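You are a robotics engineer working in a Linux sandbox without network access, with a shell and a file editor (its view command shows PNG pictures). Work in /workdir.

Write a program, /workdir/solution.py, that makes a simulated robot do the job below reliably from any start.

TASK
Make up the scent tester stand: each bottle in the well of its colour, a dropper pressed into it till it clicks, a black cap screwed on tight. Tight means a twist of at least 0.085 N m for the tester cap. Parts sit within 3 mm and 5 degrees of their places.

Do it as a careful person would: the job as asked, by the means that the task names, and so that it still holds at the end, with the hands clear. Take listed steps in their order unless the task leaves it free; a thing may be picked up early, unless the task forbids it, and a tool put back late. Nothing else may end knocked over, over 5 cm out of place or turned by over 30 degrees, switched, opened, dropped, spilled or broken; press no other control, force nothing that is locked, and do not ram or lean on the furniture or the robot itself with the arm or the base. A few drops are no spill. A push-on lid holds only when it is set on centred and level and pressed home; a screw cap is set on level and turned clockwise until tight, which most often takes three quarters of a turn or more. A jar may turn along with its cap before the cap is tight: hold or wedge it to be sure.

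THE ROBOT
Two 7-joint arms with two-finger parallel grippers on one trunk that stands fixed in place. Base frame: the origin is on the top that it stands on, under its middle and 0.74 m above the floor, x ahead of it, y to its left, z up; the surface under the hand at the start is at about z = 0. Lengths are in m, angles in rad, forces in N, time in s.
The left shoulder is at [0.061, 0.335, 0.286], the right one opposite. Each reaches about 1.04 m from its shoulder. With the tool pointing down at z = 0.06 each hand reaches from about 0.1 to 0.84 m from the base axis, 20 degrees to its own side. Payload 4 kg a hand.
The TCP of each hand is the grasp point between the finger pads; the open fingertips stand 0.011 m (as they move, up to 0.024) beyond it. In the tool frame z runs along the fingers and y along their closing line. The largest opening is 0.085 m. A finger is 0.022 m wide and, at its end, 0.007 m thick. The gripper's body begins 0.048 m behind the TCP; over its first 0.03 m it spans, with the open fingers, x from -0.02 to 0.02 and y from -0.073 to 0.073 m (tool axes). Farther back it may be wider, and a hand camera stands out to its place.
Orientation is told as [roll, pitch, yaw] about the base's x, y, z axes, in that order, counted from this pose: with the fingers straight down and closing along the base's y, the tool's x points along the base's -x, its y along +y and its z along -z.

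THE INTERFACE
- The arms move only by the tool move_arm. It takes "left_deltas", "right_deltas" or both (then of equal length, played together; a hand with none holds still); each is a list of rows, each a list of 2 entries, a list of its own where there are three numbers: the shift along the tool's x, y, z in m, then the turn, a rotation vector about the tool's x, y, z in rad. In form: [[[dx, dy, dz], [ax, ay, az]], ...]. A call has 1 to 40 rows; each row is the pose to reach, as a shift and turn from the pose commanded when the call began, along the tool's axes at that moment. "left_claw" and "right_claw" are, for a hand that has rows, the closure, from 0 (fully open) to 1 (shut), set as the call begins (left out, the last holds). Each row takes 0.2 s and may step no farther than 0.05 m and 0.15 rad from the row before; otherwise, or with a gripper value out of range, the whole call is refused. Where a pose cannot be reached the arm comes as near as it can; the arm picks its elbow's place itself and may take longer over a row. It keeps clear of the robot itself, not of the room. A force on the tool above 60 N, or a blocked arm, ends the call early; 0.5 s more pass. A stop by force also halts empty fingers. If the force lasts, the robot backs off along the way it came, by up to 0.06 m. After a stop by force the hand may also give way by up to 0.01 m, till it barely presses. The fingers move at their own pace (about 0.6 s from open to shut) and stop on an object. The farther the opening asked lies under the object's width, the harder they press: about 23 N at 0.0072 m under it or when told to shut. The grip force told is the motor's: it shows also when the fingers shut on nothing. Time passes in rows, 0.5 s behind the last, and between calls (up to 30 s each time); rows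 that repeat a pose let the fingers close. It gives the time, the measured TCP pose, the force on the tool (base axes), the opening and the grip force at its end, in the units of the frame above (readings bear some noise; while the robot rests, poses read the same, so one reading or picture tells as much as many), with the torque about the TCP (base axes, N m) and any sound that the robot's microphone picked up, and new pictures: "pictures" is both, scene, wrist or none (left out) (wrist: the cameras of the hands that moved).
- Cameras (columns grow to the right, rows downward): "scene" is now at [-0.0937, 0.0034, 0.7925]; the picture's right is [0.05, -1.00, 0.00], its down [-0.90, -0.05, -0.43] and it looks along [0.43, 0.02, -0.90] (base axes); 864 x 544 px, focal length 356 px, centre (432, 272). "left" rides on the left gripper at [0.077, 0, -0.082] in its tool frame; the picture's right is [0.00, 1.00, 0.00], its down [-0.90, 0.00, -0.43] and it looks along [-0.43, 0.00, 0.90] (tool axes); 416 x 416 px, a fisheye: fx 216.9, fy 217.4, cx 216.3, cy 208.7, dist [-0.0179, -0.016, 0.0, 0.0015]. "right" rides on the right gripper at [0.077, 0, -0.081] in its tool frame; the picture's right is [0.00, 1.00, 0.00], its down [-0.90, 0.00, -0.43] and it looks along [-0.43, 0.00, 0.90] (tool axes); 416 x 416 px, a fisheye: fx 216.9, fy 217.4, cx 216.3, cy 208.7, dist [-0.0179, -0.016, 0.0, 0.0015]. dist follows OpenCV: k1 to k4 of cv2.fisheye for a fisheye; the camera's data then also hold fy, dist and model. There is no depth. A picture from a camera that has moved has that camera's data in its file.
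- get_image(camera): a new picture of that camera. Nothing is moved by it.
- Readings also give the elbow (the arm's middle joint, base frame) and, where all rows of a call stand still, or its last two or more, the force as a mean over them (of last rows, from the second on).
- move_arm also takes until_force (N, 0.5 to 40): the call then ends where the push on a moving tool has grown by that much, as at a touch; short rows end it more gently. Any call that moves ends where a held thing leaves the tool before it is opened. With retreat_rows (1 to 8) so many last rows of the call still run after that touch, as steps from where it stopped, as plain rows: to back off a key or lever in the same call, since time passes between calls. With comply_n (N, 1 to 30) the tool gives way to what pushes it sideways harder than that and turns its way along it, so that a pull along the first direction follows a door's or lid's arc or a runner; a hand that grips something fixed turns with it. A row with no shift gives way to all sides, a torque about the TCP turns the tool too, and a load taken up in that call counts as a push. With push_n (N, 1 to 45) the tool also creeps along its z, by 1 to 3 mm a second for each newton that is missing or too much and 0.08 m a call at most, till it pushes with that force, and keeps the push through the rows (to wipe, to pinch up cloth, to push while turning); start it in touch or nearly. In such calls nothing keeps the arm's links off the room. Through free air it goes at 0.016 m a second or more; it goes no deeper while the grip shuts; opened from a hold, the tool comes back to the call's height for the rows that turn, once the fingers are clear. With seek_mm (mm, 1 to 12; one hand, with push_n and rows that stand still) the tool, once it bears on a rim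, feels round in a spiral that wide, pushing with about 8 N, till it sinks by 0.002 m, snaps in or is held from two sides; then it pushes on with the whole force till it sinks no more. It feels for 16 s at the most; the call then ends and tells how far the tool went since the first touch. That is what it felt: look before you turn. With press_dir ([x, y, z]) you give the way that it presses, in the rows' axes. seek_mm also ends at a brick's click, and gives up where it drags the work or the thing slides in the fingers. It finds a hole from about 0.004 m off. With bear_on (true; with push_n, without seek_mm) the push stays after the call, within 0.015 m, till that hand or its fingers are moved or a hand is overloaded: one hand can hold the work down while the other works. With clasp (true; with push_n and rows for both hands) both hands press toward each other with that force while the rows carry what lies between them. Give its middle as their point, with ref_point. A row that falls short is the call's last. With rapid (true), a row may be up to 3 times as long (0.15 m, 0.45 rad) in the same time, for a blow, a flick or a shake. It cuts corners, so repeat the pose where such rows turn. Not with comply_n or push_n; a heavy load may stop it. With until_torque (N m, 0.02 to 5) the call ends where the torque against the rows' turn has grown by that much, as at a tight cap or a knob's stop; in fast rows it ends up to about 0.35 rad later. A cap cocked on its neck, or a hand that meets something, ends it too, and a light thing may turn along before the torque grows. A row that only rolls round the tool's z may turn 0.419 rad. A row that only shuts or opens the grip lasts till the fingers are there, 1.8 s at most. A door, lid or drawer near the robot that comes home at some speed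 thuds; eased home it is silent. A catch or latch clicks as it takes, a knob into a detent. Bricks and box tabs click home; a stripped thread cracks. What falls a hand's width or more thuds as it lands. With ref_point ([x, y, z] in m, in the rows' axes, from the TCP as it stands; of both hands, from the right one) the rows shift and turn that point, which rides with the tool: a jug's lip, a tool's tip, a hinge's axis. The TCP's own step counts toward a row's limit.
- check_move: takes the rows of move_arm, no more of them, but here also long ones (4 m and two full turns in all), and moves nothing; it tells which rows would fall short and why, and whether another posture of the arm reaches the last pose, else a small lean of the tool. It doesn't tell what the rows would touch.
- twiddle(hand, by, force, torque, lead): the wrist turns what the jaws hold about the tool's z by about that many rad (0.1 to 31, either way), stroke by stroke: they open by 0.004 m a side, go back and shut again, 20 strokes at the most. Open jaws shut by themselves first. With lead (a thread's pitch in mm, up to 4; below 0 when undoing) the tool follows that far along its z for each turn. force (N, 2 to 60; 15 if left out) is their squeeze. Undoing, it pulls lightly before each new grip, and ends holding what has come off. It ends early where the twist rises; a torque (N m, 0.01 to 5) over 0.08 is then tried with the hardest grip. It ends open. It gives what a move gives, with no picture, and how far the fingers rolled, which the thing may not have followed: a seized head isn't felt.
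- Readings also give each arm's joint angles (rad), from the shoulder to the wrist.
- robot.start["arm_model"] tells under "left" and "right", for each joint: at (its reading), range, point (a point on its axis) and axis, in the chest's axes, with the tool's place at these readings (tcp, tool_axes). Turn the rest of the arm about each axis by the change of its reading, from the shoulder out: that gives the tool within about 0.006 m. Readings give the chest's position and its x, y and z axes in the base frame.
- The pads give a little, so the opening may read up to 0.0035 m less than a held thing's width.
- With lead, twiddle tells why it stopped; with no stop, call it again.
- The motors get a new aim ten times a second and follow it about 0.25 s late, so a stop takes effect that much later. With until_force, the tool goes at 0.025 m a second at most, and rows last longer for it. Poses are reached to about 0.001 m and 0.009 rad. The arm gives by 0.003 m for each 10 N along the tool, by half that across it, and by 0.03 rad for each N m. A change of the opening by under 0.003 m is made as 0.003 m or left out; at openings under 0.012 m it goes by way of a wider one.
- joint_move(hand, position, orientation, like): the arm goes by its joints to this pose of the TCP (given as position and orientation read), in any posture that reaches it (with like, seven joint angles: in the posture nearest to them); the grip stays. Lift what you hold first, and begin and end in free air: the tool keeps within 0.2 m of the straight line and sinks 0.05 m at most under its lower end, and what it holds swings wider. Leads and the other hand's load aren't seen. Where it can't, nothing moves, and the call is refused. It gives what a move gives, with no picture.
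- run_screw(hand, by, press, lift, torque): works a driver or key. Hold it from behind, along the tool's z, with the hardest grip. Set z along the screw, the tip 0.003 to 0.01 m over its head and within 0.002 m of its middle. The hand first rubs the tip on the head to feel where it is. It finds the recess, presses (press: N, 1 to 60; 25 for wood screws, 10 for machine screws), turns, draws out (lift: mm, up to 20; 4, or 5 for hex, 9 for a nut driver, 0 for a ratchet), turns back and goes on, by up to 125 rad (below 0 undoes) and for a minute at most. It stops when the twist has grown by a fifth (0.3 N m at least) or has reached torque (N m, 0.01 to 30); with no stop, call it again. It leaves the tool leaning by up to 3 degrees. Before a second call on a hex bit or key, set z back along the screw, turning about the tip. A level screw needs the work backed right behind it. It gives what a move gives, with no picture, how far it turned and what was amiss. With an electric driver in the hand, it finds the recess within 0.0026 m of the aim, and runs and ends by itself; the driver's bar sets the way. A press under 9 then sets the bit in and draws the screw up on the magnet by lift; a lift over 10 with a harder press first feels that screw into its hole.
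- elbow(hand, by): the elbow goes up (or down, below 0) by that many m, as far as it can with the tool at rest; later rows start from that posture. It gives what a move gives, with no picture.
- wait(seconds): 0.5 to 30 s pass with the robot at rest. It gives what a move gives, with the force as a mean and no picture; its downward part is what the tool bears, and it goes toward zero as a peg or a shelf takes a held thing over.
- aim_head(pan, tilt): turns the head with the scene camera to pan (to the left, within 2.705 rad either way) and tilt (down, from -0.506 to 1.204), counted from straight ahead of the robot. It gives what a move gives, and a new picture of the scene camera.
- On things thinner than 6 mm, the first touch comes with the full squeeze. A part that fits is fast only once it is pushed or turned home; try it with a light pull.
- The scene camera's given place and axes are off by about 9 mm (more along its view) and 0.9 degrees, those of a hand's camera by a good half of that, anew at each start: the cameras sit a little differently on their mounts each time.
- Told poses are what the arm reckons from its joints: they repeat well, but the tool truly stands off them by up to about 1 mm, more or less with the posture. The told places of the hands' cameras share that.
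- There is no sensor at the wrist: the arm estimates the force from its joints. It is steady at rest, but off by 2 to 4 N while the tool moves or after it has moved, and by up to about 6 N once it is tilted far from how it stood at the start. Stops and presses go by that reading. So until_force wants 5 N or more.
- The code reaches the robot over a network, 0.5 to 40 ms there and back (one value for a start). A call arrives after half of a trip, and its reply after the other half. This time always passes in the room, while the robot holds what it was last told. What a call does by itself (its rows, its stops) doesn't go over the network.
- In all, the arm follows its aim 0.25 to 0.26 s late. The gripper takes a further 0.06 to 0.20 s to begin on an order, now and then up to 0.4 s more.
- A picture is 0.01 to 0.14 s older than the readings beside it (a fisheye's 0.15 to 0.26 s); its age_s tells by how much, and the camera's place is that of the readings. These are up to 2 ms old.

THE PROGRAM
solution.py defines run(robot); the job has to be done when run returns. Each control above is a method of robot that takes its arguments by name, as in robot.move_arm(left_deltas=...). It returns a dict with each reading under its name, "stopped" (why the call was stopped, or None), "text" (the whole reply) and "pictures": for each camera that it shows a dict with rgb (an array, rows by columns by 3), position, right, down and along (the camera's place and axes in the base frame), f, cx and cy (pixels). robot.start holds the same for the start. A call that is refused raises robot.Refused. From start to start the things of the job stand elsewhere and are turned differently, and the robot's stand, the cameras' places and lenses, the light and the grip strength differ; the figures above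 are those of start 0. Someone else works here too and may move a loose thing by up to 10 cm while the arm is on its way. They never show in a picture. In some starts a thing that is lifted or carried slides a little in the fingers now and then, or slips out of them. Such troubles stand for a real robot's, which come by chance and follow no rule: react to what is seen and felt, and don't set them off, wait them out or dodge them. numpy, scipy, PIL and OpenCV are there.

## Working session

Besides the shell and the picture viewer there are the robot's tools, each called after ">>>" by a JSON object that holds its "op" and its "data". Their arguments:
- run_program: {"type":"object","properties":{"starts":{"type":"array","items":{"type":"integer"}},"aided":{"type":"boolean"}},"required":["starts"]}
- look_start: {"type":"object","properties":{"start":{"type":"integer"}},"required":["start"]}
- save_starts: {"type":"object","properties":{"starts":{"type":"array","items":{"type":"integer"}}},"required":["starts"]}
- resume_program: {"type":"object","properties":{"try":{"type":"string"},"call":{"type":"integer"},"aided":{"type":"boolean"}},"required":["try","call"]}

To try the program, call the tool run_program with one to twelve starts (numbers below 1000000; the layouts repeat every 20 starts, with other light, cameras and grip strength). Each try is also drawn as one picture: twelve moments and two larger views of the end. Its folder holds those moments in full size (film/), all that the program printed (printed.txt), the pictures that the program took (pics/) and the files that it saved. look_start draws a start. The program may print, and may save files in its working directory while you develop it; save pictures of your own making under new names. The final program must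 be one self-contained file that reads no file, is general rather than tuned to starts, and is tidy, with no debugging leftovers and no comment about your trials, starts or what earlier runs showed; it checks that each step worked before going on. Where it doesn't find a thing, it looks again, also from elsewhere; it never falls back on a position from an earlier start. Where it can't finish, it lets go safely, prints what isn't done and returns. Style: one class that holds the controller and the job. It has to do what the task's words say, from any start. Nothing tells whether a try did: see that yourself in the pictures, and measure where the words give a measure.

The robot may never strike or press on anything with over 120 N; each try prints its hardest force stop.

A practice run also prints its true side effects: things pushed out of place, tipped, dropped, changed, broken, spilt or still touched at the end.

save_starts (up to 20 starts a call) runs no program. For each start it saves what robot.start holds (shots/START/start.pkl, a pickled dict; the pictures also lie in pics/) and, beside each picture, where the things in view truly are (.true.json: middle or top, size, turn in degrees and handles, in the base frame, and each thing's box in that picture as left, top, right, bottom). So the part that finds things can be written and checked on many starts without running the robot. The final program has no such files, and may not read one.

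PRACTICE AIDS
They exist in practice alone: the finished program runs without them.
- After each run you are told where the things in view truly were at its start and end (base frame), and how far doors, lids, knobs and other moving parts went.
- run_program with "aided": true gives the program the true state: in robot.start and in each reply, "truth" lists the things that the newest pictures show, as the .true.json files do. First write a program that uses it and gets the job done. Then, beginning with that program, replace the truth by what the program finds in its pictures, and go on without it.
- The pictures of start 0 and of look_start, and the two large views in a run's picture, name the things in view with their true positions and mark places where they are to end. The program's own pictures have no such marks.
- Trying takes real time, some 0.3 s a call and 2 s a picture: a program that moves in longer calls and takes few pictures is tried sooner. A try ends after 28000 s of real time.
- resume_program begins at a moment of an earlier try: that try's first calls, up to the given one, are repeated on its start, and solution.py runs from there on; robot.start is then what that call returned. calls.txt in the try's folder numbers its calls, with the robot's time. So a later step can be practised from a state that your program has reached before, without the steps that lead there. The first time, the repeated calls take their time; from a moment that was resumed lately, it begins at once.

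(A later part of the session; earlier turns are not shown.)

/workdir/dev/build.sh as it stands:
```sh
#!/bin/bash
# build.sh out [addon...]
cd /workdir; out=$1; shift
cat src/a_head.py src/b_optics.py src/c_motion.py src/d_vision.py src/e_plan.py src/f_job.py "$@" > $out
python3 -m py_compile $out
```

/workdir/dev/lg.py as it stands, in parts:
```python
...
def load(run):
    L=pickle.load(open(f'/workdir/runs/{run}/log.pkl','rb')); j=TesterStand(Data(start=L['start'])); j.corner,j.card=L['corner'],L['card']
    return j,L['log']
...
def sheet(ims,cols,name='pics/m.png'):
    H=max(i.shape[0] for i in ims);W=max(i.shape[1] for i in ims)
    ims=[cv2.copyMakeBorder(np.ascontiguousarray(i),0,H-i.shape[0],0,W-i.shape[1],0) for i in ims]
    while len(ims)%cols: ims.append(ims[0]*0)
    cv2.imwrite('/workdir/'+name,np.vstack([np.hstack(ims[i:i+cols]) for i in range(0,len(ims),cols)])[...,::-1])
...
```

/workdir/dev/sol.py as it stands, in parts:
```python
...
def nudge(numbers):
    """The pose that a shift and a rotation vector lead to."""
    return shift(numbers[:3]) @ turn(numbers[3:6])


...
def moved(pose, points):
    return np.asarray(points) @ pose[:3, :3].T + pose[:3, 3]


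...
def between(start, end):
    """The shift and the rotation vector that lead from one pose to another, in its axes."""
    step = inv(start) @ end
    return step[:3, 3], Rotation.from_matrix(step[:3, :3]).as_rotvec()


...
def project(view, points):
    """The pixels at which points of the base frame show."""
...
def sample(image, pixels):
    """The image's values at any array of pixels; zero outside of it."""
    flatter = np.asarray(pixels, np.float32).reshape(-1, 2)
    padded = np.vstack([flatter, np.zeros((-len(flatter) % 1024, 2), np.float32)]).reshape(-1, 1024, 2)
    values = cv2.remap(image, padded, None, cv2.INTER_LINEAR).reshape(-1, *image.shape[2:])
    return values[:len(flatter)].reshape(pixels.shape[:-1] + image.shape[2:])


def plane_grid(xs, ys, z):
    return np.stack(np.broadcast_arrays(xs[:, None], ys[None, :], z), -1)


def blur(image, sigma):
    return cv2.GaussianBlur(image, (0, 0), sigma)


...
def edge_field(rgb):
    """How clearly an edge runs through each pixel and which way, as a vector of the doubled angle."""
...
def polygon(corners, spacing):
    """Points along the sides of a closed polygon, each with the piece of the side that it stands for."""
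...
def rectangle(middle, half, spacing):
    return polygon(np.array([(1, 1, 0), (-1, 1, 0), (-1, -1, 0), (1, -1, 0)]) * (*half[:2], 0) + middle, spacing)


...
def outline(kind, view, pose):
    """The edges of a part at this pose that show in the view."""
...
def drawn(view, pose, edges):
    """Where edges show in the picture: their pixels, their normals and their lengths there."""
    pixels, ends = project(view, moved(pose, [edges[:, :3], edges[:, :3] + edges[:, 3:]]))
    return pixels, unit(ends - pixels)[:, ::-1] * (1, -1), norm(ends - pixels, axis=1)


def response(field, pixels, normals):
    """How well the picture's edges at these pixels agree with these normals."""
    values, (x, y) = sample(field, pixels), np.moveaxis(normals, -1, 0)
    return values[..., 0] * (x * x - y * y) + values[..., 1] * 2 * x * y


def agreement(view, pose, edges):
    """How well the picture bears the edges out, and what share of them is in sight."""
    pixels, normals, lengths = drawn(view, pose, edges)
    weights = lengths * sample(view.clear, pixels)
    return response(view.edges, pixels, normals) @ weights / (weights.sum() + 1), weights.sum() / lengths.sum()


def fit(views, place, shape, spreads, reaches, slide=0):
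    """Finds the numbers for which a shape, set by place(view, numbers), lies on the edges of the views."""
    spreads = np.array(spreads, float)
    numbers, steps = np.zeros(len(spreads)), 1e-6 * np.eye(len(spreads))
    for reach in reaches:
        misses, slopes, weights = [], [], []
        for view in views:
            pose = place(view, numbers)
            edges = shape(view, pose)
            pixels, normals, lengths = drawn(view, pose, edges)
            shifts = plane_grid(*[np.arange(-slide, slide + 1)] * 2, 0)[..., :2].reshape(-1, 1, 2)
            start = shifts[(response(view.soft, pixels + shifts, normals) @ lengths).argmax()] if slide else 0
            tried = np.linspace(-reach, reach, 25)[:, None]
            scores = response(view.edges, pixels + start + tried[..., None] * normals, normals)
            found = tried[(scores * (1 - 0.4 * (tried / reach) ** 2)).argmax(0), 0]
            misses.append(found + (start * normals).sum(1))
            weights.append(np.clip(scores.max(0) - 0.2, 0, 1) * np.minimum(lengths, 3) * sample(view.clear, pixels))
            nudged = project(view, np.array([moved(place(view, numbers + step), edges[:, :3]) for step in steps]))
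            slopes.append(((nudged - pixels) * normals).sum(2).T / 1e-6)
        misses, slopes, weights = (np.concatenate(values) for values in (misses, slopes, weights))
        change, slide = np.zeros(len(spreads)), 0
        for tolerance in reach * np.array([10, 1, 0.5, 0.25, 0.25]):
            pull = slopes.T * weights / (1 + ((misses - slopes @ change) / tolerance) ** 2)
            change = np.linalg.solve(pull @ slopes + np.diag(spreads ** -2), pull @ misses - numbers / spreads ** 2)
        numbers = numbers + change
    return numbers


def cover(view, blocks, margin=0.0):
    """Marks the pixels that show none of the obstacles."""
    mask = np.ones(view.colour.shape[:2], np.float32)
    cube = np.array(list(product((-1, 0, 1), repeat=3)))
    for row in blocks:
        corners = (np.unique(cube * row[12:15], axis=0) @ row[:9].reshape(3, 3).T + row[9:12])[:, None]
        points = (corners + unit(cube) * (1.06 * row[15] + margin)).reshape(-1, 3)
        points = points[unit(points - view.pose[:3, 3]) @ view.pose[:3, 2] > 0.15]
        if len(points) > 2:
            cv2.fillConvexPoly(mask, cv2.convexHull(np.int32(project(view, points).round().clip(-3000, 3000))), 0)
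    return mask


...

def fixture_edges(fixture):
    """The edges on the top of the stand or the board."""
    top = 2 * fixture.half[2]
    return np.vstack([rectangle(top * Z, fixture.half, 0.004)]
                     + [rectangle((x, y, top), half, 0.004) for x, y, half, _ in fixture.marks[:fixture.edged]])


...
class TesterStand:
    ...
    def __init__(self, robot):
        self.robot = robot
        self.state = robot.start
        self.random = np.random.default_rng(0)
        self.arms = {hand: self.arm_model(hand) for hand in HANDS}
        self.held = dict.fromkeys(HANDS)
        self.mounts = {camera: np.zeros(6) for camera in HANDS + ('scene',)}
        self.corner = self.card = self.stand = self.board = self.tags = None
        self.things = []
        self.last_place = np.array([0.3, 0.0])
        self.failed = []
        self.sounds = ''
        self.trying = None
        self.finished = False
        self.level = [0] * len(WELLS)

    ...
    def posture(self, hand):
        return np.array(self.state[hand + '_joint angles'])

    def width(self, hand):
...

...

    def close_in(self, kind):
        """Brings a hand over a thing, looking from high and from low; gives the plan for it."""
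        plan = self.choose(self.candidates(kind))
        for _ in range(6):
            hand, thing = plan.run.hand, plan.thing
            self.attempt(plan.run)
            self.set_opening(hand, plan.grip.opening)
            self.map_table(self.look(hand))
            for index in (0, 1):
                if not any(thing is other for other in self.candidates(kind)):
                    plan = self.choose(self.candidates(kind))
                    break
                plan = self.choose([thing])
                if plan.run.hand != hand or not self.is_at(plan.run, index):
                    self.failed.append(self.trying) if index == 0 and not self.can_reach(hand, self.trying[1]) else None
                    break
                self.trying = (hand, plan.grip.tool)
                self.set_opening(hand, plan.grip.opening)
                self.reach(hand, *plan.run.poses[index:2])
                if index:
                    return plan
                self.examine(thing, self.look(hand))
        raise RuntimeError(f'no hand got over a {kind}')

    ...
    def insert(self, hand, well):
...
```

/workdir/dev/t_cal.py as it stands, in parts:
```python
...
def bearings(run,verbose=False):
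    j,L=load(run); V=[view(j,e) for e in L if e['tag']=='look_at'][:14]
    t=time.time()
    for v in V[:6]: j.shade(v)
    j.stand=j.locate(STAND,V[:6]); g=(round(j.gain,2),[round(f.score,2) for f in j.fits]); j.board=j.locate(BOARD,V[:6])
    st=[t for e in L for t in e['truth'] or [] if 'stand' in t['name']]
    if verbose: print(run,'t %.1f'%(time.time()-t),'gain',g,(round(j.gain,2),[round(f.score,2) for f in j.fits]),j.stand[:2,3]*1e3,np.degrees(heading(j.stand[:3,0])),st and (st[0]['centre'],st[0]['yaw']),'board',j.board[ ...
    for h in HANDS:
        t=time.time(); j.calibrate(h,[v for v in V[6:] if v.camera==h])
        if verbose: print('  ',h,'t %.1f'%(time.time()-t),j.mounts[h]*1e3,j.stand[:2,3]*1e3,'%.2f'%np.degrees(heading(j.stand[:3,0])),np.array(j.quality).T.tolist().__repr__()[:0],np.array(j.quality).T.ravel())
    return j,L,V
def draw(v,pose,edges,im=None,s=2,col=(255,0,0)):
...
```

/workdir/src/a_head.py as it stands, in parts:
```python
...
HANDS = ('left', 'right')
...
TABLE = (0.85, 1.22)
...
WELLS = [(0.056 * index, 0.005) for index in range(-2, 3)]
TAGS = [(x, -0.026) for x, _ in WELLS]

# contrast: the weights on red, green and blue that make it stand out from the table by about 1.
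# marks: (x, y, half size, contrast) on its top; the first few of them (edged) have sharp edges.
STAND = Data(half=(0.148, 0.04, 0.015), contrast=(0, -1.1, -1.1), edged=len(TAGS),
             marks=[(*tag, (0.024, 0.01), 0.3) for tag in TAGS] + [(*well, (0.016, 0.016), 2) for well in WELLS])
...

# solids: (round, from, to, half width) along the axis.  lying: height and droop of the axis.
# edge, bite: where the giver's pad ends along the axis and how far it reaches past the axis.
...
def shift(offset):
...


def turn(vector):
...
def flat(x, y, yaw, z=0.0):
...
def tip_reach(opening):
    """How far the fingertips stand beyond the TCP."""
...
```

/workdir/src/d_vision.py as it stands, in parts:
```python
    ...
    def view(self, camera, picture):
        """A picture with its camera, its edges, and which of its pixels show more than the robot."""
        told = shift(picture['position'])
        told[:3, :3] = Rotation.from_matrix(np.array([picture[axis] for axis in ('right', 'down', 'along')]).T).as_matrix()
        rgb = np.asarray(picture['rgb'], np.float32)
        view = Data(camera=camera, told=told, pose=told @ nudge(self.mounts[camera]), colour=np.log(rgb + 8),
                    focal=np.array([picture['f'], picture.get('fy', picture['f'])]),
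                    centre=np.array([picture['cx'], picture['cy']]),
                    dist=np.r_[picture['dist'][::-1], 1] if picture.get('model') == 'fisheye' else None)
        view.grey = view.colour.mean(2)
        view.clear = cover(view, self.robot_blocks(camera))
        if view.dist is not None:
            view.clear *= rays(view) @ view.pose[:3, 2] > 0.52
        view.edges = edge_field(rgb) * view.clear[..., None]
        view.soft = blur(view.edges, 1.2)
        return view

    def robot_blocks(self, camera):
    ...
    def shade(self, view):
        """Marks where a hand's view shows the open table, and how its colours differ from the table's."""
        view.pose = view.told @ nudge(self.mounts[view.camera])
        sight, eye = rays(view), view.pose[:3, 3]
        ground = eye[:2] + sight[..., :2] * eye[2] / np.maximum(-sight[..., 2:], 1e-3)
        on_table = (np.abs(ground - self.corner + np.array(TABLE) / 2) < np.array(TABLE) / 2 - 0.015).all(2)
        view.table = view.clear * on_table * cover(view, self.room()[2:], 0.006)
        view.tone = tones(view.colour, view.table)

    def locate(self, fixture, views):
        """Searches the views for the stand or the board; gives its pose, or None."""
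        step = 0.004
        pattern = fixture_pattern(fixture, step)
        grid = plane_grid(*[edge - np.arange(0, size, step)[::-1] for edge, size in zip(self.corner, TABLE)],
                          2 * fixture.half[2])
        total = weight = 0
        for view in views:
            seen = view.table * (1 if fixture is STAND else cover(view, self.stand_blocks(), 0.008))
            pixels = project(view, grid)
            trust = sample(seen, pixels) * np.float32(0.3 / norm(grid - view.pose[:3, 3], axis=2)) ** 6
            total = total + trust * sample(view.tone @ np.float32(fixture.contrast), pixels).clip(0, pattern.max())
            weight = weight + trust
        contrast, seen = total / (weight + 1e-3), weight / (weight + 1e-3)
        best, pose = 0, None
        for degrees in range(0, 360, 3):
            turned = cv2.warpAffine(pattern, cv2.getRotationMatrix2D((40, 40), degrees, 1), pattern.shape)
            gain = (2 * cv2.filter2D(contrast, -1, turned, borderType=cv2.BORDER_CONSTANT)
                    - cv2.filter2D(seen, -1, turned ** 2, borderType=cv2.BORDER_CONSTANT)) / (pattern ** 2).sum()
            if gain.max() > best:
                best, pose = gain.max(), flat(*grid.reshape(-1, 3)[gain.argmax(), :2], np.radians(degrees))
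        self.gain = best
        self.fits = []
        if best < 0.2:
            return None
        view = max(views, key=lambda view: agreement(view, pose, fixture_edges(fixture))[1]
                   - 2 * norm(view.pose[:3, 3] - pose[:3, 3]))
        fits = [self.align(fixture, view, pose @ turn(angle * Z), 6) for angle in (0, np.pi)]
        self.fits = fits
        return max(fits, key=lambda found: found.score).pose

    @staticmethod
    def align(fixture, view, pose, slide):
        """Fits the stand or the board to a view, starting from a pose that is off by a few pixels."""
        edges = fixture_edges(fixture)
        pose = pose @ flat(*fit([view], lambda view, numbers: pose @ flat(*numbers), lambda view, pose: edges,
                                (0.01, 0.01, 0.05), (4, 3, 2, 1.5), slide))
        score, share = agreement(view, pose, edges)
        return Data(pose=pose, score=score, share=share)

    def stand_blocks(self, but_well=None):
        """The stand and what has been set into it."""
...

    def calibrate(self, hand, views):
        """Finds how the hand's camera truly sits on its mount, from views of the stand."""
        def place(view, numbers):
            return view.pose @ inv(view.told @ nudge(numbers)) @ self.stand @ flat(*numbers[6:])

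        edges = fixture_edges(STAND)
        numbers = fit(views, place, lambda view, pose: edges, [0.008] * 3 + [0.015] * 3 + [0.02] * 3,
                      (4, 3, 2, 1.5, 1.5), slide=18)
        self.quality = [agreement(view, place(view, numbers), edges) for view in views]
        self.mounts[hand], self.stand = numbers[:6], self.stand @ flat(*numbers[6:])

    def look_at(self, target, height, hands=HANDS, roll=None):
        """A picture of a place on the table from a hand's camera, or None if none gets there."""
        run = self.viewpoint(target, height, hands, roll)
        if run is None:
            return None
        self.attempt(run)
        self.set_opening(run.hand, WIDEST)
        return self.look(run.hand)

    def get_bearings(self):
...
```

View /workdir/pics/m.png

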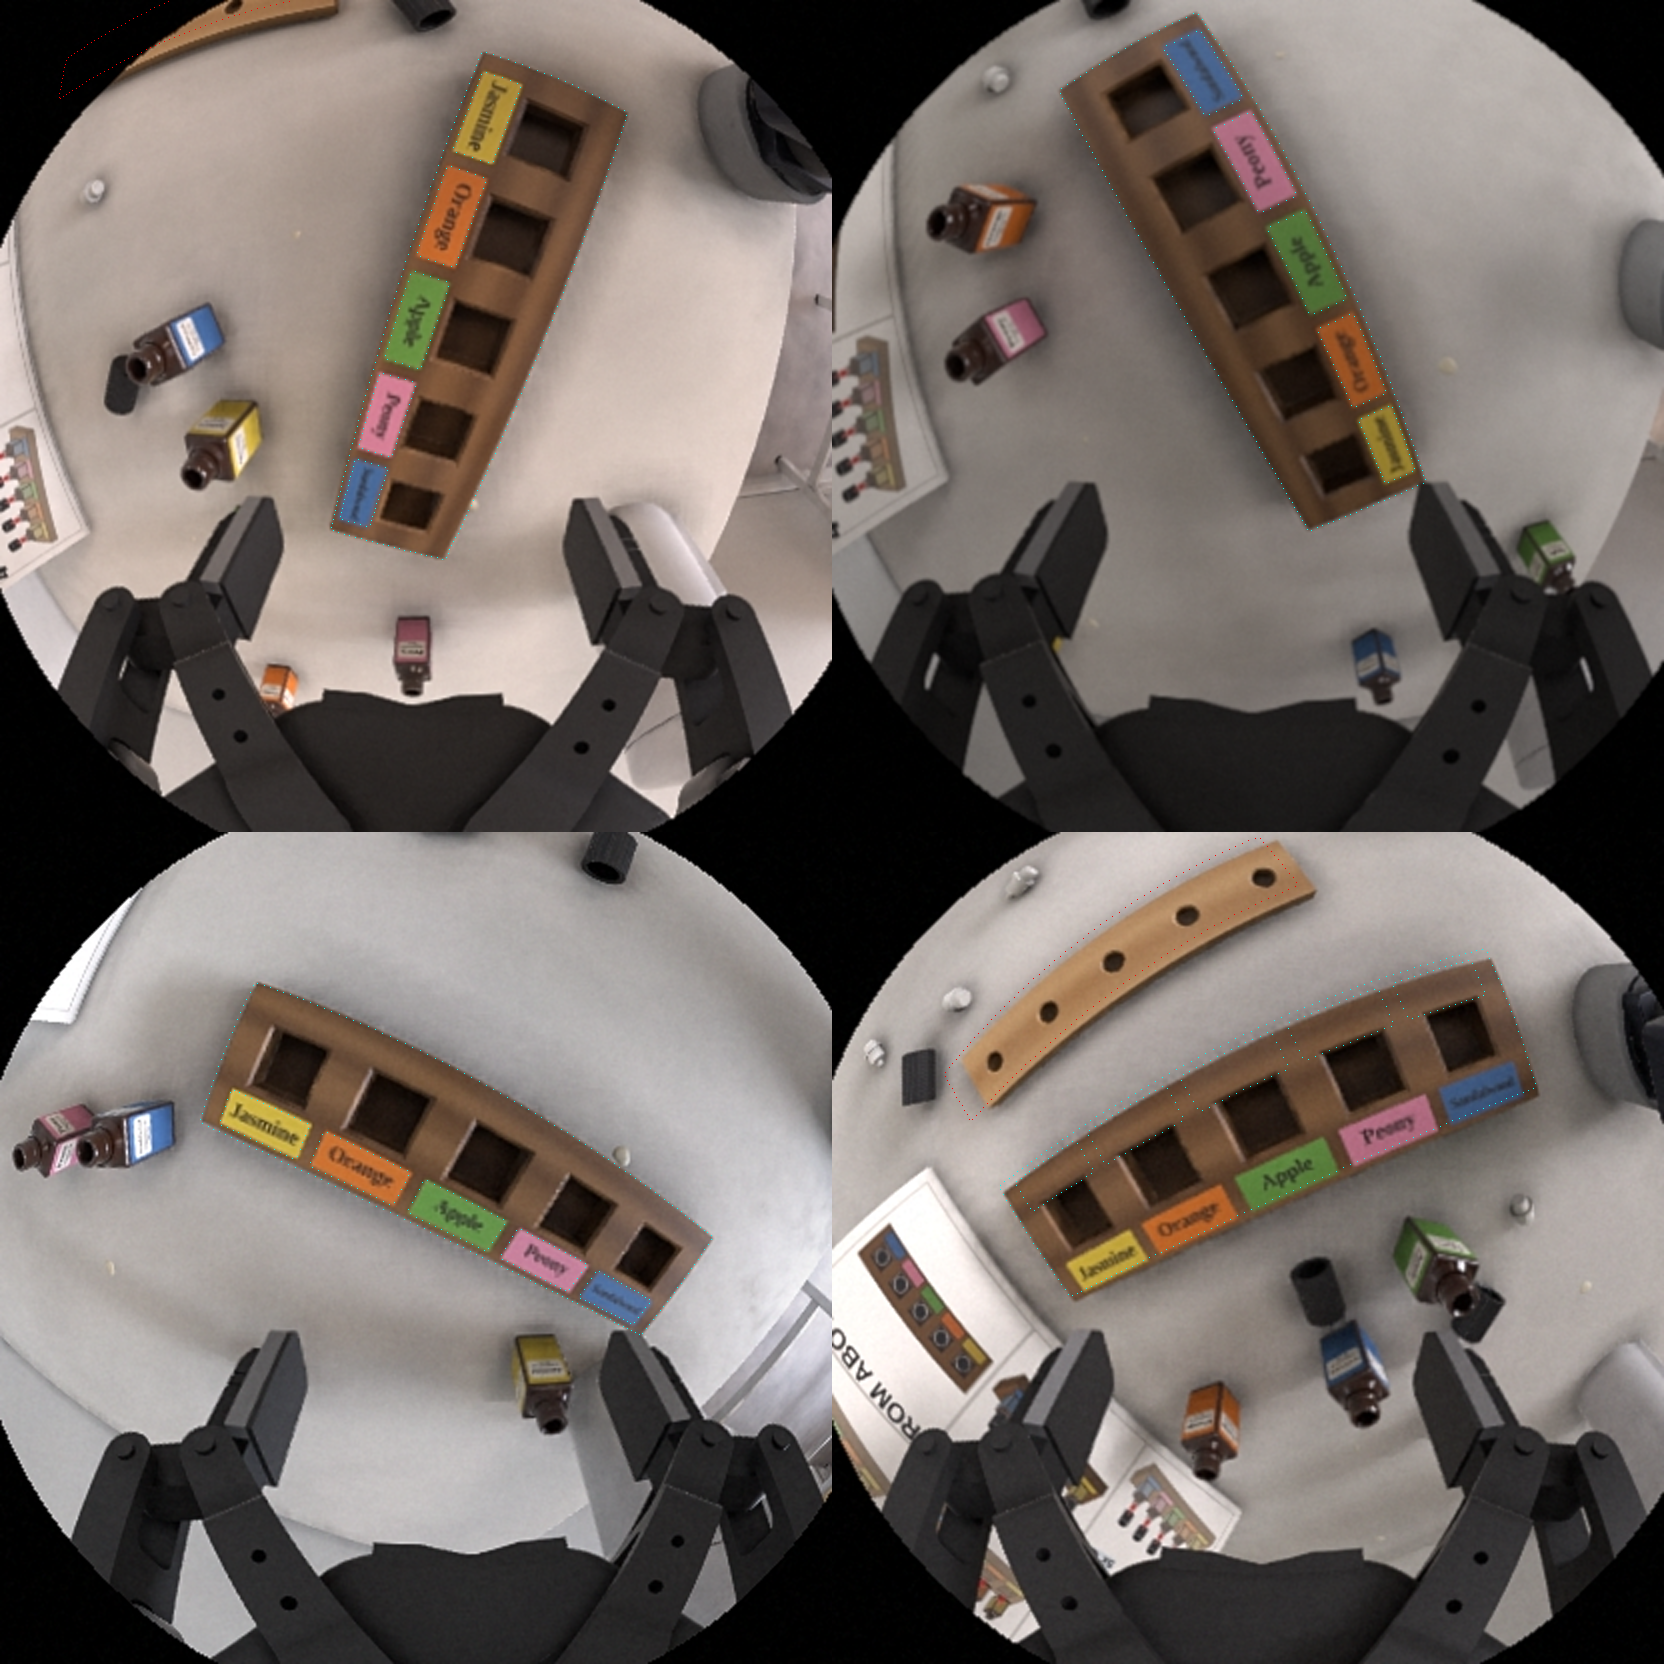

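```bash
cd /workdir && python3 - <<'E'
p='/workdir/src/a_head.py'; s=open(p).read()
a=s.index("# contrast:"); b=s.index("# solids")
s=s[:a]+'''STAND = Data(half=(0.148, 0.04, 0.015), tags=TAGS)
BOARD = Data(half=(0.115, 0.018, 0.007), tags=[])

'''+s[b:]
s=s.replace("for x, _ in WELLS]\n\nSTAND","for x, _ in WELLS]\nSTAND")
open(p,'w').write(s)
p='/workdir/src/b_optics.py'; s=open(p).read()
a=s.index("def fixture_edges")
s=s[:a]+'''def top_edges(fixture):
    """The edges on the top of the stand or the board."""
    top = 2 * fixture.half[2]
    return np.vstack([rectangle(top * Z, fixture.half, 0.004)]
                     + [rectangle((*tag, top), (0.024, 0.01), 0.004) for tag in fixture.tags])
'''
open(p,'w').write(s)
p='/workdir/src/d_vision.py'; s=open(p).read()
a=s.index("    def locate"); b=s.index("    @staticmethod\n    def align")
s=s[:a]+'''    def locate(self, fixture, views):
        """Searches the views for the stand or the board; gives its pose, or None."""
        step = 0.004
        grid = plane_grid(*[edge - np.arange(0, size, step)[::-1] for edge, size in zip(self.corner, TABLE)],
                          2 * fixture.half[2])
        total, weight = 0, 1e-3
        for view in views:
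            seen = view.table * (1 if fixture is STAND else cover(view, self.stand_blocks(), 0.008))
            pixels = project(view, grid)
            trust = sample(seen, pixels) * (0.3 / norm(grid - view.pose[:3, 3], axis=2)) ** 6
            total = total + trust * (sample(norm(view.tone, axis=2), pixels).clip(0, 0.5) - 0.25)
            weight = weight + trust
        beyond = (np.abs(plane_grid(*[step * np.arange(-45, 46)] * 2, 0)) - fixture.half).max(2)
        pattern = np.float32(beyond < 0) - 0.5 * ((beyond > 0.006) & (beyond < 0.018))
        gains = np.array([cv2.filter2D(total / weight, -1, cv2.warpAffine(
            pattern, cv2.getRotationMatrix2D((45, 45), degrees, 1), pattern.shape), borderType=cv2.BORDER_CONSTANT)
                          for degrees in range(0, 180, 3)])
        index, row, column = np.unravel_index(gains.argmax(), gains.shape)
        pose = flat(*grid[row, column, :2], np.radians(3 * index))
        views = sorted(views, key=lambda view: 2 * norm(view.pose[:3, 3] - pose[:3, 3])
                       - agreement(view, pose, top_edges(fixture))[1])
        fits = [self.align(fixture, view, pose @ turn(angle * Z), 14) for view, angle in product(views[:2], (0, np.pi))]
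        self.gain, self.fits = gains.max() / (beyond < 0).sum(), fits
        best = max(fits, key=lambda found: found.score * found.share)
        return best.pose if best.score * best.share > 0.3 else None

'''+s[b:]
s=s.replace('fixture_edges','top_edges')
open(p,'w').write(s)
E
sed -i 's/fixture_edges/top_edges/g; s/round(j.gain,2),\[round(f.score,2)/float(round(j.gain,2)),[float(round(f.score*f.share,2))/g' dev/t_cal.py
dev/build.sh dev/sol.py && cd dev && python3 t_cal.py 011_start{0,1,15,19}; ls ../runs/005_start8; python3 -c "
import pickle;L=pickle.load(open('/workdir/runs/005_start8/log.pkl','rb'));print(len(L),L[0].keys(),[l['cam'] for l in L])"
```

```text
011_start0 t 0.9 gain (0.25, [0.77, 0.35, 0.65, 0.35]) (0.25, [0.34, 0.34, 0.45, 0.45]) [204.5  145.48] 72.54072973764842 ([0.199, 0.154, 0.015], 72.0) board [385.58 -72.77] -179.36915476358087
   left t 0.1 [ 3.59 -0.72 -4.59 -2.24 -2.73 -1.95] [199.48 153.34] 71.80  [0.91 1.01 0.91 0.98 1.   1.   1.   1.  ]
   right t 0.1 [ 2.84 -6.24 -1.21  4.31  1.51  7.34] [198.98 153.18] 72.06  [1.03 1.07 1.   1.12 1.   0.99 1.   0.99]
011_start1 t 0.9 gain (0.23, [0.36, 0.75, 0.59, 0.73]) (0.26, [0.42, 0.42, 0.43, 0.43]) [300.13  24.27] -63.69622098373425 ([0.305, 0.031, 0.015], -64.0) board [ 371.42 -262.47] -0.46203599212894164
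   left t 0.1 [ 2.7   3.9   4.37 -8.53  0.78  3.63] [305.47  31.05] -63.86  [0.83 0.92 0.8  0.84 1.   1.   1.   1.  ]
   right t 0.1 [-2.74  4.39  3.72 -6.4  -8.9  -4.32] [304.98  31.62] -63.79  [0.9  0.93 0.9  1.04 1.   1.   1.   1.  ]
011_start15 t 0.9 gain (0.24, [0.19, 0.63, 0.26, 0.59]) (0.26, [0.41, 0.41, 0.26, 0.26]) [264.45 232.04] -176.8365455351431 ([0.261, 0.231, 0.015], -178.0) board [ 383.11 -167.85] 179.45669641696452
   left t 0.1 [-6.19  0.54  1.51 -0.08 -2.78 -3.55] [261.69 231.04] -177.54  [1.07 1.12 1.   1.03 1.   1.   1.   1.  ]
   right t 0.1 [ 0.06  2.23  4.49  1.02  1.25 -1.5 ] [262.65 231.27] -177.24  [0.94 0.98 0.89 0.97 1.   1.   1.   1.  ]
011_start19 t 0.8 gain (0.21, [0.92, 0.47, 0.72, 0.33]) (0.26, [0.41, 0.41, 0.64, 0.64]) [255.49 -48.41] 175.50538831859865 ([0.258, -0.045, 0.015], 176.0) board [ 295.12 -168.42] 179.8127989362849
   left t 0.1 [ 0.55  0.4   4.17 -1.86 -0.71  0.4 ] [257.21 -44.95] 175.60  [0.89 1.02 0.96 1.02 1.   1.   1.   1.  ]
   right t 0.1 [  3.89   2.08 -10.36   2.96  -2.86   0.99] [257.39 -45.43] 175.84  [1.03 1.02 0.98 1.05 1.   1.   1.   1.  ]
calls.txt
film
film.png
log.pkl
pics
printed.txt
solution.py
22 dict_keys(['cam', 'pic', 'truth', 'o']) ['left', 'left', 'left', 'left', 'left', 'left', 'left', 'left', 'left', 'left', 'left', 'right', 'right', 'right', 'right', 'right', 'right', 'right', 'right', 'right', 'right', 'right']
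```

```bash
cd /workdir/dev && cat > t_fing.py <<'E'
from t_cal import *
def pad_edges(w,side,g=(0.011,0.0018,0.0065,0.0043,0.0337)):
    x,a,b,c,l=g; tip=tip_reach(w)-c
    return polygon(np.array([(x,side*(w/2+a),tip),(x,side*(w/2+b),tip),(x,side*(w/2+b),tip-l),(x,side*(w/2+a),tip-l)]),0.0012)
ims=[]
for r in sys.argv[1:]:
    j,L,V=bearings(r)
    for h in HANDS:
        k=[i for i in range(6,14) if L[i]['camera']==h][1]
        out=[]
        for i in [k]+[i for i,e in enumerate(L) if e['tag']=='close_in' and e['camera']==h][:1]:
            v=view(j,L[i]); v.clear[:]=1; v.edges=edge_field(np.float32(v.rgb)); v.soft=blur(v.edges,1.2); T=j.pose(h); w=j.width(h)
            im=cv2.resize(v.rgb,None,fx=4,fy=4,interpolation=cv2.INTER_CUBIC)
            for side in (1,-1):
                E=pad_edges(w,side); n=fit([v],lambda v,n:T@shift([0,*n]),lambda v,p:E,(.003,.003),(3,2,1.5),3)
                out+=[*(n*1e3),agreement(v,T@shift([0,*n]),E)[0]]; draw(v,T,E,im,4)
            if i==k and len(ims)<4: ims.append(im[900:1400,350:1350])
        print(r,h,np.array(out))
sheet(ims,2)
E
python3 t_fing.py 011_start{0,1,15,19}
```

```text
011_start0 left [ 0.14  0.47  1.26 -0.41  0.54  1.11 -0.48 -0.31  1.18 -0.24 -0.25  1.2 ]
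011_start0 right [ 0.26 -0.91  1.24  0.94 -1.21  1.26  0.84  0.17  1.15  0.28  0.09  1.3 ]
011_start1 left [ 0.03 -0.18  1.03  0.31 -0.22  1.    0.66  0.07  0.95  0.29  0.12  0.99]
011_start1 right [-0.89 -0.4   1.07 -0.11 -0.21  1.16  0.55  0.32  1.11 -0.21  0.46  1.1 ]
011_start15 left [-0.52 -0.25  1.15 -0.66  0.04  1.23 -0.22 -0.23  1.25 -0.18 -0.1   1.25]
011_start15 right [ 1.79  1.29  1.    0.98  0.16  1.07  1.41 -0.38  1.14  1.51 -1.03  1.16]
011_start19 left [ 0.52 -0.05  1.12  0.13  0.43  1.2  -0.36 -0.49  1.11 -0.18  0.07  1.15]
011_start19 right [ 0.26 -0.75  1.31  1.23 -0.53  1.15 -0.15 -0.24  1.32 -0.49 -0.17  1.33]
```

View /workdir/pics/m.png

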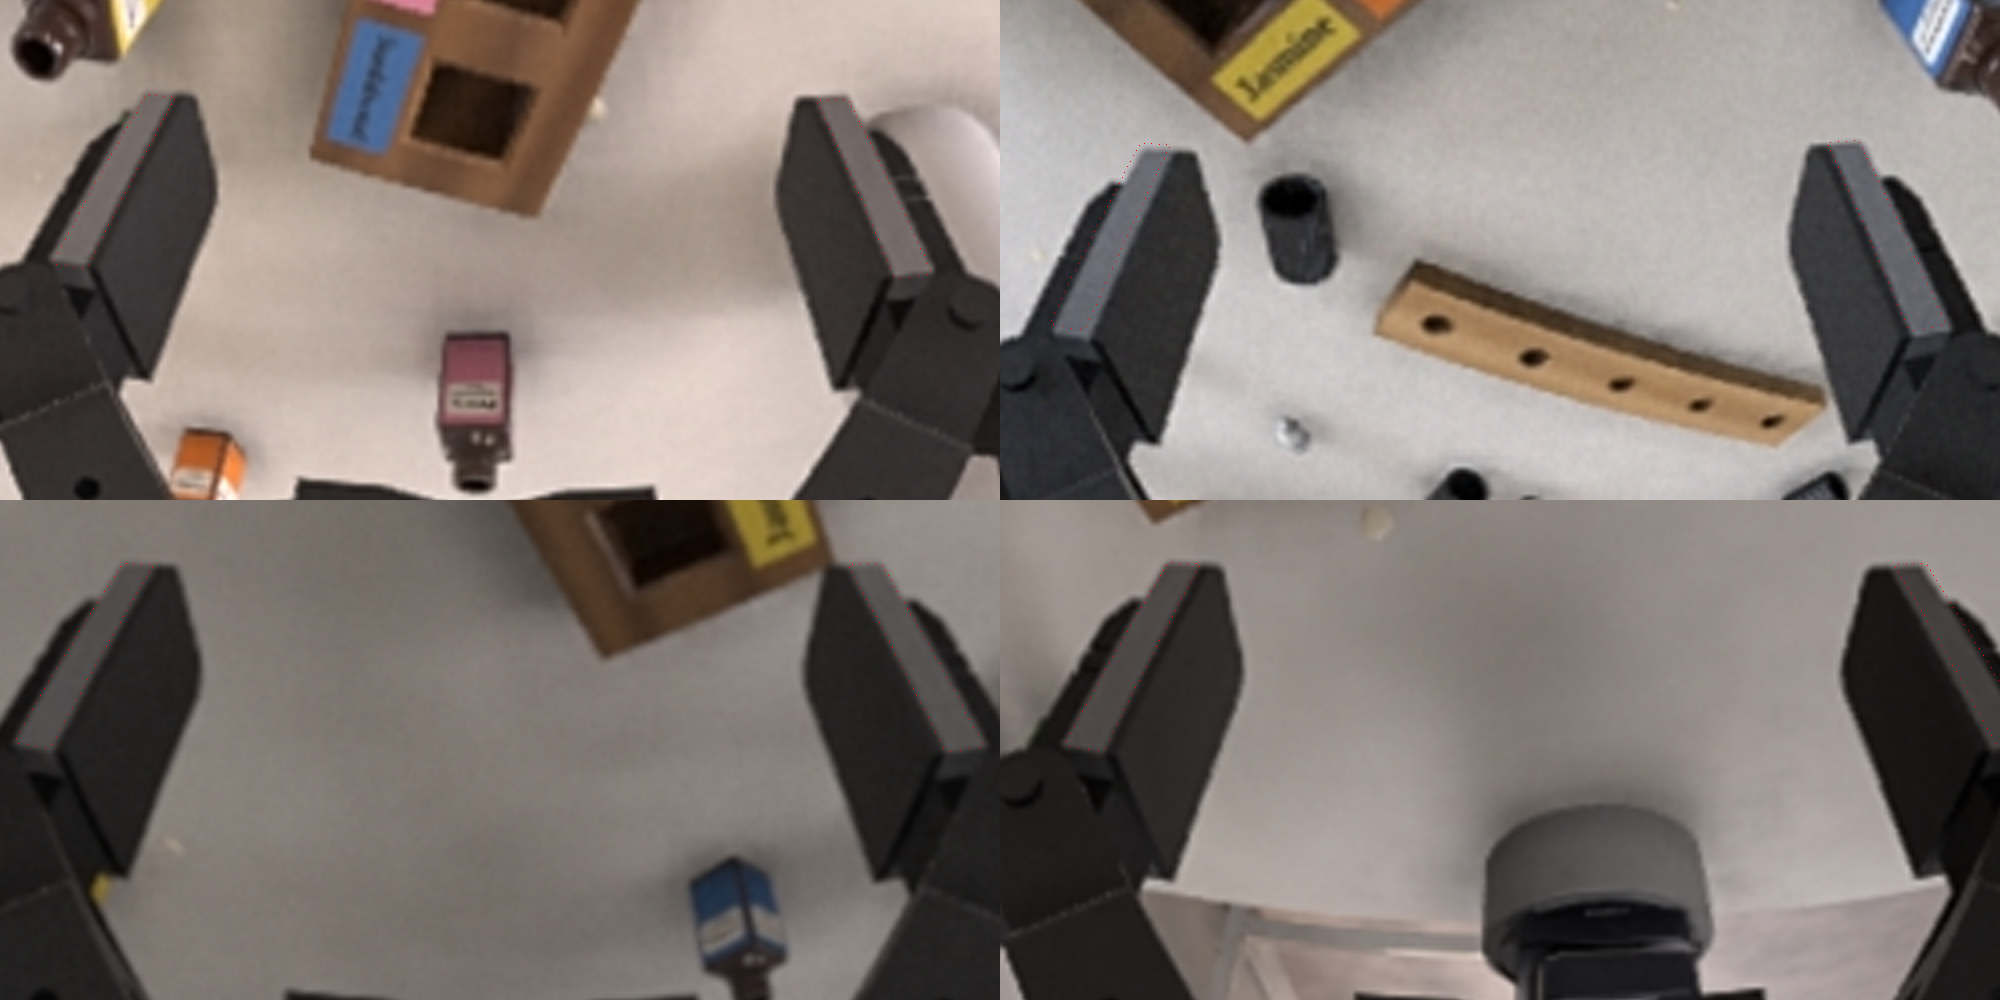

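```bash
cd /workdir && python3 - <<'E'
p='/workdir/src/b_optics.py'; s=open(p).read()
a=s.index("def fit("); b=s.index("def cover")
s=s[:a]+'''def matches(view, pose, edges, reach, slide):
    """How far off, along its normal, the picture shows each piece of the edges, and how surely."""
    pixels, normals, lengths = drawn(view, pose, edges)
    shifts = plane_grid(*[np.arange(-slide, slide + 1)] * 2, 0)[..., :2].reshape(-1, 1, 2)
    start = shifts[(response(view.soft, pixels + shifts, normals) @ lengths).argmax()]
    tried = np.linspace(-reach, reach, 25)[:, None]
    scores = response(view.edges, pixels + start + tried[..., None] * normals, normals)
    misses = tried[(scores * (1 - 0.4 * (tried / reach) ** 2)).argmax(0), 0] + (start * normals).sum(1)
    weights = np.clip(scores.max(0) - 0.2, 0, 1) * np.minimum(lengths, 3) * sample(view.clear, pixels + start)
    return pixels, normals, misses, weights


def fit(sights, spreads, reaches, slide=0):
    """Finds the numbers, each about within its spread, that lay shapes onto the edges in pictures.

    A sight is a view, a shape (edges, or a kind of part) and a function from the numbers to its pose.
    """
    spreads = np.array(spreads, float)
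    numbers = np.zeros(len(spreads))
    for reach in reaches:
        rows = []
        for view, shape, place in sights:
            pose = place(numbers)
            edges = outline(shape, view, pose) if isinstance(shape, str) else shape
            pixels, normals, misses, weights = matches(view, pose, edges, reach, slide)
            nudged = project(view, [moved(place(numbers + step), edges[:, :3]) for step in 1e-6 * np.eye(len(spreads))])
            rows.append(np.c_[misses, weights, ((nudged - pixels) * normals).sum(2).T / 1e-6])
        rows = np.vstack(rows)
        misses, weights, slopes = rows[:, 0], rows[:, 1], rows[:, 2:]
        change, slide = np.zeros(len(spreads)), 0
        for tolerance in reach * np.array([10, 1, 0.5, 0.25, 0.25]):
            pull = slopes.T * weights / (1 + ((misses - slopes @ change) / tolerance) ** 2)
            change = np.linalg.solve(pull @ slopes + np.diag(spreads ** -2), pull @ misses - numbers / spreads ** 2)
        numbers = numbers + change
    return numbers


'''+s[b:]
s+='''

def pad_edges(opening):
    """The light strips on the sides of the finger pads that face the hand's camera."""
    tip = tip_reach(opening) - 0.0044
    strip = np.array([(0.011, opening / 2 + out, tip - back)
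                      for out, back in ((0.0018, 0), (0.0065, 0), (0.0065, 0.0337), (0.0018, 0.0337))])
    return np.vstack([polygon(strip * (1, side, 1), 0.0012) for side in (1, -1)])
'''
open(p,'w').write(s)
p='/workdir/src/d_vision.py'; s=open(p).read()
s=s.replace('''        view.edges = edge_field(rgb) * view.clear[..., None]
        view.soft = blur(view.edges, 1.2)
''','''        view.edges = edge_field(rgb)
        view.soft = blur(view.edges * view.clear[..., None], 1.2)
        view.tools = {hand: (self.pose(hand), self.width(hand)) for hand in HANDS}
''')
s=s.replace('''flat(*fit([view], lambda view, numbers: pose @ flat(*numbers), lambda view, pose: edges,
                                (0.01, 0.01, 0.05), (4, 3, 2, 1.5), slide))''','''flat(*fit([(view, edges, lambda numbers: pose @ flat(*numbers))],
                                (0.01, 0.01, 0.05), (4, 3, 2, 1.5), slide))''')
a=s.index("    def calibrate"); b=s.index("    def look_at")
s=s[:a]+'''    def calibrate(self, hand, views):
        """Finds how the hand's camera truly sits on its mount, from views of the stand and the fingers."""
        def sight(view, edges, pose, loose):
            return view, edges, lambda numbers: (view.pose @ inv(nudge(numbers)) @ inv(view.pose)
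                                                 @ pose @ flat(*numbers[6:] * loose))

        for slide, fingers in ((18, False), (3, True)):
            sights = [sight(view, top_edges(STAND), self.stand, 1) for view in views]
            for view in views if fingers else ():
                tool, opening = view.tools[hand]
                unmasked = Data(**vars(view) | {'clear': np.ones_like(view.clear), 'soft': blur(view.edges, 1.2)})
                sights.append(sight(unmasked, pad_edges(opening), tool, 0))
            numbers = fit(sights, [0.008] * 3 + [0.015] * 3 + [0.02] * 3, (4, 3, 2, 1.5), slide)
            scores = [agreement(view, place(numbers), edges)[0] for view, edges, place in sights]
            self.mounts[hand], self.stand = self.mounts[hand] @ nudge(numbers), self.stand @ flat(*numbers[6:])
            for view in views:
                view.pose = view.told @ self.mounts[hand]
        self.quality = scores

'''+s[b:]
s=s.replace("told @ nudge(self.mounts[camera])","told @ self.mounts[camera]").replace("view.told @ nudge(self.mounts[view.camera])","view.told @ self.mounts[view.camera]")
open(p,'w').write(s)
p='/workdir/src/c_motion.py'; s=open(p).read()
s=s.replace("{camera: np.zeros(6) for camera in HANDS + ('scene',)}","dict.fromkeys(HANDS + ('scene',), np.eye(4))")
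open(p,'w').write(s)
p='/workdir/dev/t_cal.py'; s=open(p).read()
s=s.replace("j.mounts[h]*1e3","np.r_[between(np.eye(4),j.mounts[h])]*1e3")
open(p,'w').write(s)
p='/workdir/dev/t_fing.py'; s=open(p).read()
s=s.replace("def pad_edges","def one_pad").replace("E=pad_edges","E=one_pad").replace("fit([v],lambda v,n:T@shift([0,*n]),lambda v,p:E,","fit([(v,E,lambda n:T@shift([0,*n]))],")
open(p,'w').write(s)
E
dev/build.sh dev/sol.py && cd dev && python3 t_cal.py 011_start{0,1,15,19} && python3 t_fing.py 011_start{0,1,15,19}
```

```text
011_start0 t 0.9 gain (0.25, [0.77, 0.35, 0.65, 0.35]) (0.25, [0.34, 0.34, 0.45, 0.45]) [204.5  145.48] 72.54072973764842 ([0.199, 0.154, 0.015], 72.0) board [385.58 -72.77] -179.36915476358087
   left t 0.1 [ 3.54 -0.38 -4.49 -0.99 -1.71 -4.83] [199.43 153.32] 71.97  [0.91 1.01 0.91 0.98 0.85 1.13 1.22 0.87]
   right t 0.1 [ 2.85 -6.3  -1.12  3.96 -0.8  15.4 ] [198.98 153.19] 71.58  [1.03 1.07 1.   1.12 1.19 0.97 1.12 0.94]
011_start1 t 0.9 gain (0.23, [0.36, 0.75, 0.59, 0.73]) (0.26, [0.42, 0.42, 0.43, 0.43]) [300.13  24.27] -63.69622098373425 ([0.305, 0.031, 0.015], -64.0) board [ 371.42 -262.47] -0.46203599212894164
   left t 0.1 [ 2.41  4.26  4.35 -7.23  1.54  4.98] [305.47  31.04] -63.91  [0.82 0.92 0.8  0.84 0.55 0.91 0.96 0.79]
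   right t 0.1 [-2.94  4.23  3.42 -7.46 -7.35 -6.56] [304.96  31.61] -63.64  [0.91 0.93 0.9  1.03 0.86 0.87 0.88 0.55]
011_start15 t 0.8 gain (0.24, [0.19, 0.63, 0.26, 0.59]) (0.26, [0.41, 0.41, 0.26, 0.26]) [264.45 232.04] -176.8365455351431 ([0.261, 0.231, 0.015], -178.0) board [ 383.11 -167.85] 179.45669641696452
   left t 0.1 [-5.98  0.37  1.46 -0.87 -3.14 -5.2 ] [261.68 231.02] -177.46  [1.07 1.11 1.   1.04 0.88 0.96 1.12 0.8 ]
   right t 0.1 [ 0.02  2.61  4.41  2.13 -3.15 12.72] [262.67 231.22] -178.09  [0.94 0.97 0.88 0.97 0.81 0.93 0.49 0.7 ]
011_start19 t 0.8 gain (0.21, [0.92, 0.47, 0.72, 0.33]) (0.26, [0.41, 0.41, 0.64, 0.64]) [255.49 -48.41] 175.50538831859865 ([0.258, -0.045, 0.015], 176.0) board [ 295.12 -168.42] 179.8127989362849
   left t 0.1 [-0.01  0.96  4.32  0.4   3.27 -5.53] [257.21 -44.95] 175.99  [0.89 1.01 0.96 1.01 1.   0.77 1.18 0.54]
   right t 0.1 [  3.85   1.97 -10.36   2.58  -3.45   3.43] [257.38 -45.44] 175.70  [1.03 1.02 0.98 1.05 0.93 0.73 0.34 1.01]
011_start0 left [ 0.19  0.37  1.26  0.02  0.13  1.12 -0.41 -0.43  1.18  0.05 -0.62  1.21]
011_start0 right [-0.46 -1.13  1.26  0.17 -0.73  1.25  0.27  0.04  1.17 -0.34  0.5   1.29]
011_start1 left [-0.43 -0.62  1.03  0.21 -0.45  1.    0.29 -0.33  0.96  0.14 -0.16  1.  ]
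011_start1 right [-0.63 -0.32  1.05 -0.17 -0.38  1.17  0.7   0.35  1.1  -0.25  0.36  1.1 ]
011_start15 left [-0.15 -0.05  1.15 -0.47  0.05  1.23  0.09  0.04  1.25  0.01 -0.05  1.25]
011_start15 right [ 0.29  0.19  1.06 -0.14  0.46  1.03  0.29 -1.32  1.17  0.64 -0.95  1.14]
011_start19 left [ 0.39 -0.15  1.12  0.63 -0.12  1.23 -0.49 -0.69  1.11  0.07 -0.51  1.17]
011_start19 right [ 0.08 -0.77  1.31  0.93 -0.31  1.14 -0.32 -0.22  1.33 -0.72  0.03  1.32]
```

```bash
cd /workdir/dev && cat > /tmp/a.py <<'E'
import sys; sys.path.insert(0,'/workdir/dev')
from t_cal import *
j,L,V=bearings('011_start19')
ref=None
for i,e in enumerate(L[:22]):
    if e['camera']!='right': continue
    v=view(j,e); T=j.pose('right'); w=j.width('right'); rel=inv(T)@v.told; ref=rel if ref is None else ref
    v.clear[:]=1; v.soft=blur(v.edges,1.2); E=pad_edges(w); out=[]
    for part in np.array_split(E,2):
        n=fit([(v,part,lambda n:T@shift([0,*n]))],(.003,.003),(3,2,1.5),3); out+=list(n*1e3)
    print(i,e['tag'],w,np.r_[between(ref,rel)]*1e3,np.array(out),j.posture('right')[6])
E
python3 /tmp/a.py
```

```text
4 look_at 0.0851 [ 0. -0.  0. -0.  0. -0.] [ 0.34  0.4  -0.15  0.59] -2.627
5 look_at 0.0851 [ 0.14 -0.03 -0.04 -1.1  -0.21  0.06] [0.39 0.29 0.02 0.5 ] -2.328
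10 look_at 0.0851 [ 0.33  0.36  0.31 -1.63  0.68  1.24] [ 0.35 -0.24  0.6   0.21] -2.112
11 look_at 0.0851 [ 0.31  0.7   0.46 -2.07  0.45  0.09] [ 0.07 -0.67  0.92 -0.22] -1.063
12 look_at 0.0851 [-0.82  0.43  0.17 -3.53 -1.49 -0.66] [-0.99 -0.61 -0.57 -0.24] 0.665
13 look_at 0.0851 [-0.25 -0.14  0.07 -1.55 -2.13 -0.94] [-0.08  0.52 -0.54  0.46] 2.231
14 close_in 0.0521 [-0.52 -0.11 -0.21 -2.07 -1.43 -0.57] [-0.32 -0.12 -0.73  0.12] 2.133
15 close_in 0.0524 [-0.37 -0.23 -0.05 -2.32 -1.91 -1.08] [-0.34  0.17 -0.46  0.38] 2.142
16 pick 0.03 [-0.14 -0.26  0.1  -1.07 -0.35 -0.54] [-0.29  0.82  0.22  0.68] 2.14
17 line_up 0.03 [-0.69  0.28  0.27 -3.95 -0.62 -0.78] [-1.04 -0.36 -0.15 -0.55] 0.688
18 line_up 0.03 [-0.92  0.61  0.08 -3.22  1.    0.07] [-1.13 -1.16 -0.16 -0.96] 0.684
19 insert 0.0401 [-0.86  0.43 -0.   -3.23  0.57  0.87] [-0.67 -1.16 -0.66 -0.7 ] 0.674
20 close_in 0.0521 [-0.6   0.09 -0.32 -2.84 -1.02 -0.21] [-0.42 -0.58 -0.64 -0.31] 0.962
21 close_in 0.0521 [-0.72  0.15 -0.07 -2.77 -1.21  0.07] [-0.6  -0.55 -0.73 -0.24] 0.955
```

```bash
cd /workdir/dev && cat > /tmp/a.py <<'E'
import sys; sys.path.insert(0,'/workdir/dev')
from t_cal import *
for run in ('011_start19','011_start0'):
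  j,L=load(run)
  for h in HANDS:
    rels=[];pts=[]
    for i,e in enumerate(L):
        if e['camera']!=h: continue
        j.state=e['state']; T=j.pose(h); p=e['picture']; told=shift(p['position']); told[:3,:3]=Rotation.from_matrix(np.array([p[a] for a in('right','down','along')]).T).as_matrix()
        rels.append(inv(T)@told)
    D=np.array([np.r_[between(np.eye(4),r@inv(rels[0]))] for r in rels])*1e3
    C=np.array([r[:3,3] for r in rels])*1e3
    print(run,h,len(D),'sd at TCP',D.std(0),'sd camera place',C.std(0),C.mean(0))
E
python3 /tmp/a.py
```

```text
011_start19 left 16 sd at TCP [0.24 0.29 0.21 1.18 1.2  0.64] sd camera place [0.18 0.31 0.18] [ 76.83   0.01 -81.46]
011_start19 right 60 sd at TCP [0.41 0.38 0.18 1.12 0.96 0.72] sd camera place [0.37 0.35 0.18] [ 76.83  -0.19 -81.06]
011_start0 left 47 sd at TCP [0.22 0.23 0.16 0.87 0.7  0.69] sd camera place [0.21 0.24 0.16] [ 76.96   0.03 -81.45]
011_start0 right 65 sd at TCP [0.37 0.34 0.18 0.85 0.8  0.7 ] sd camera place [0.34 0.3  0.19] [ 76.81   0.1  -81.22]
```

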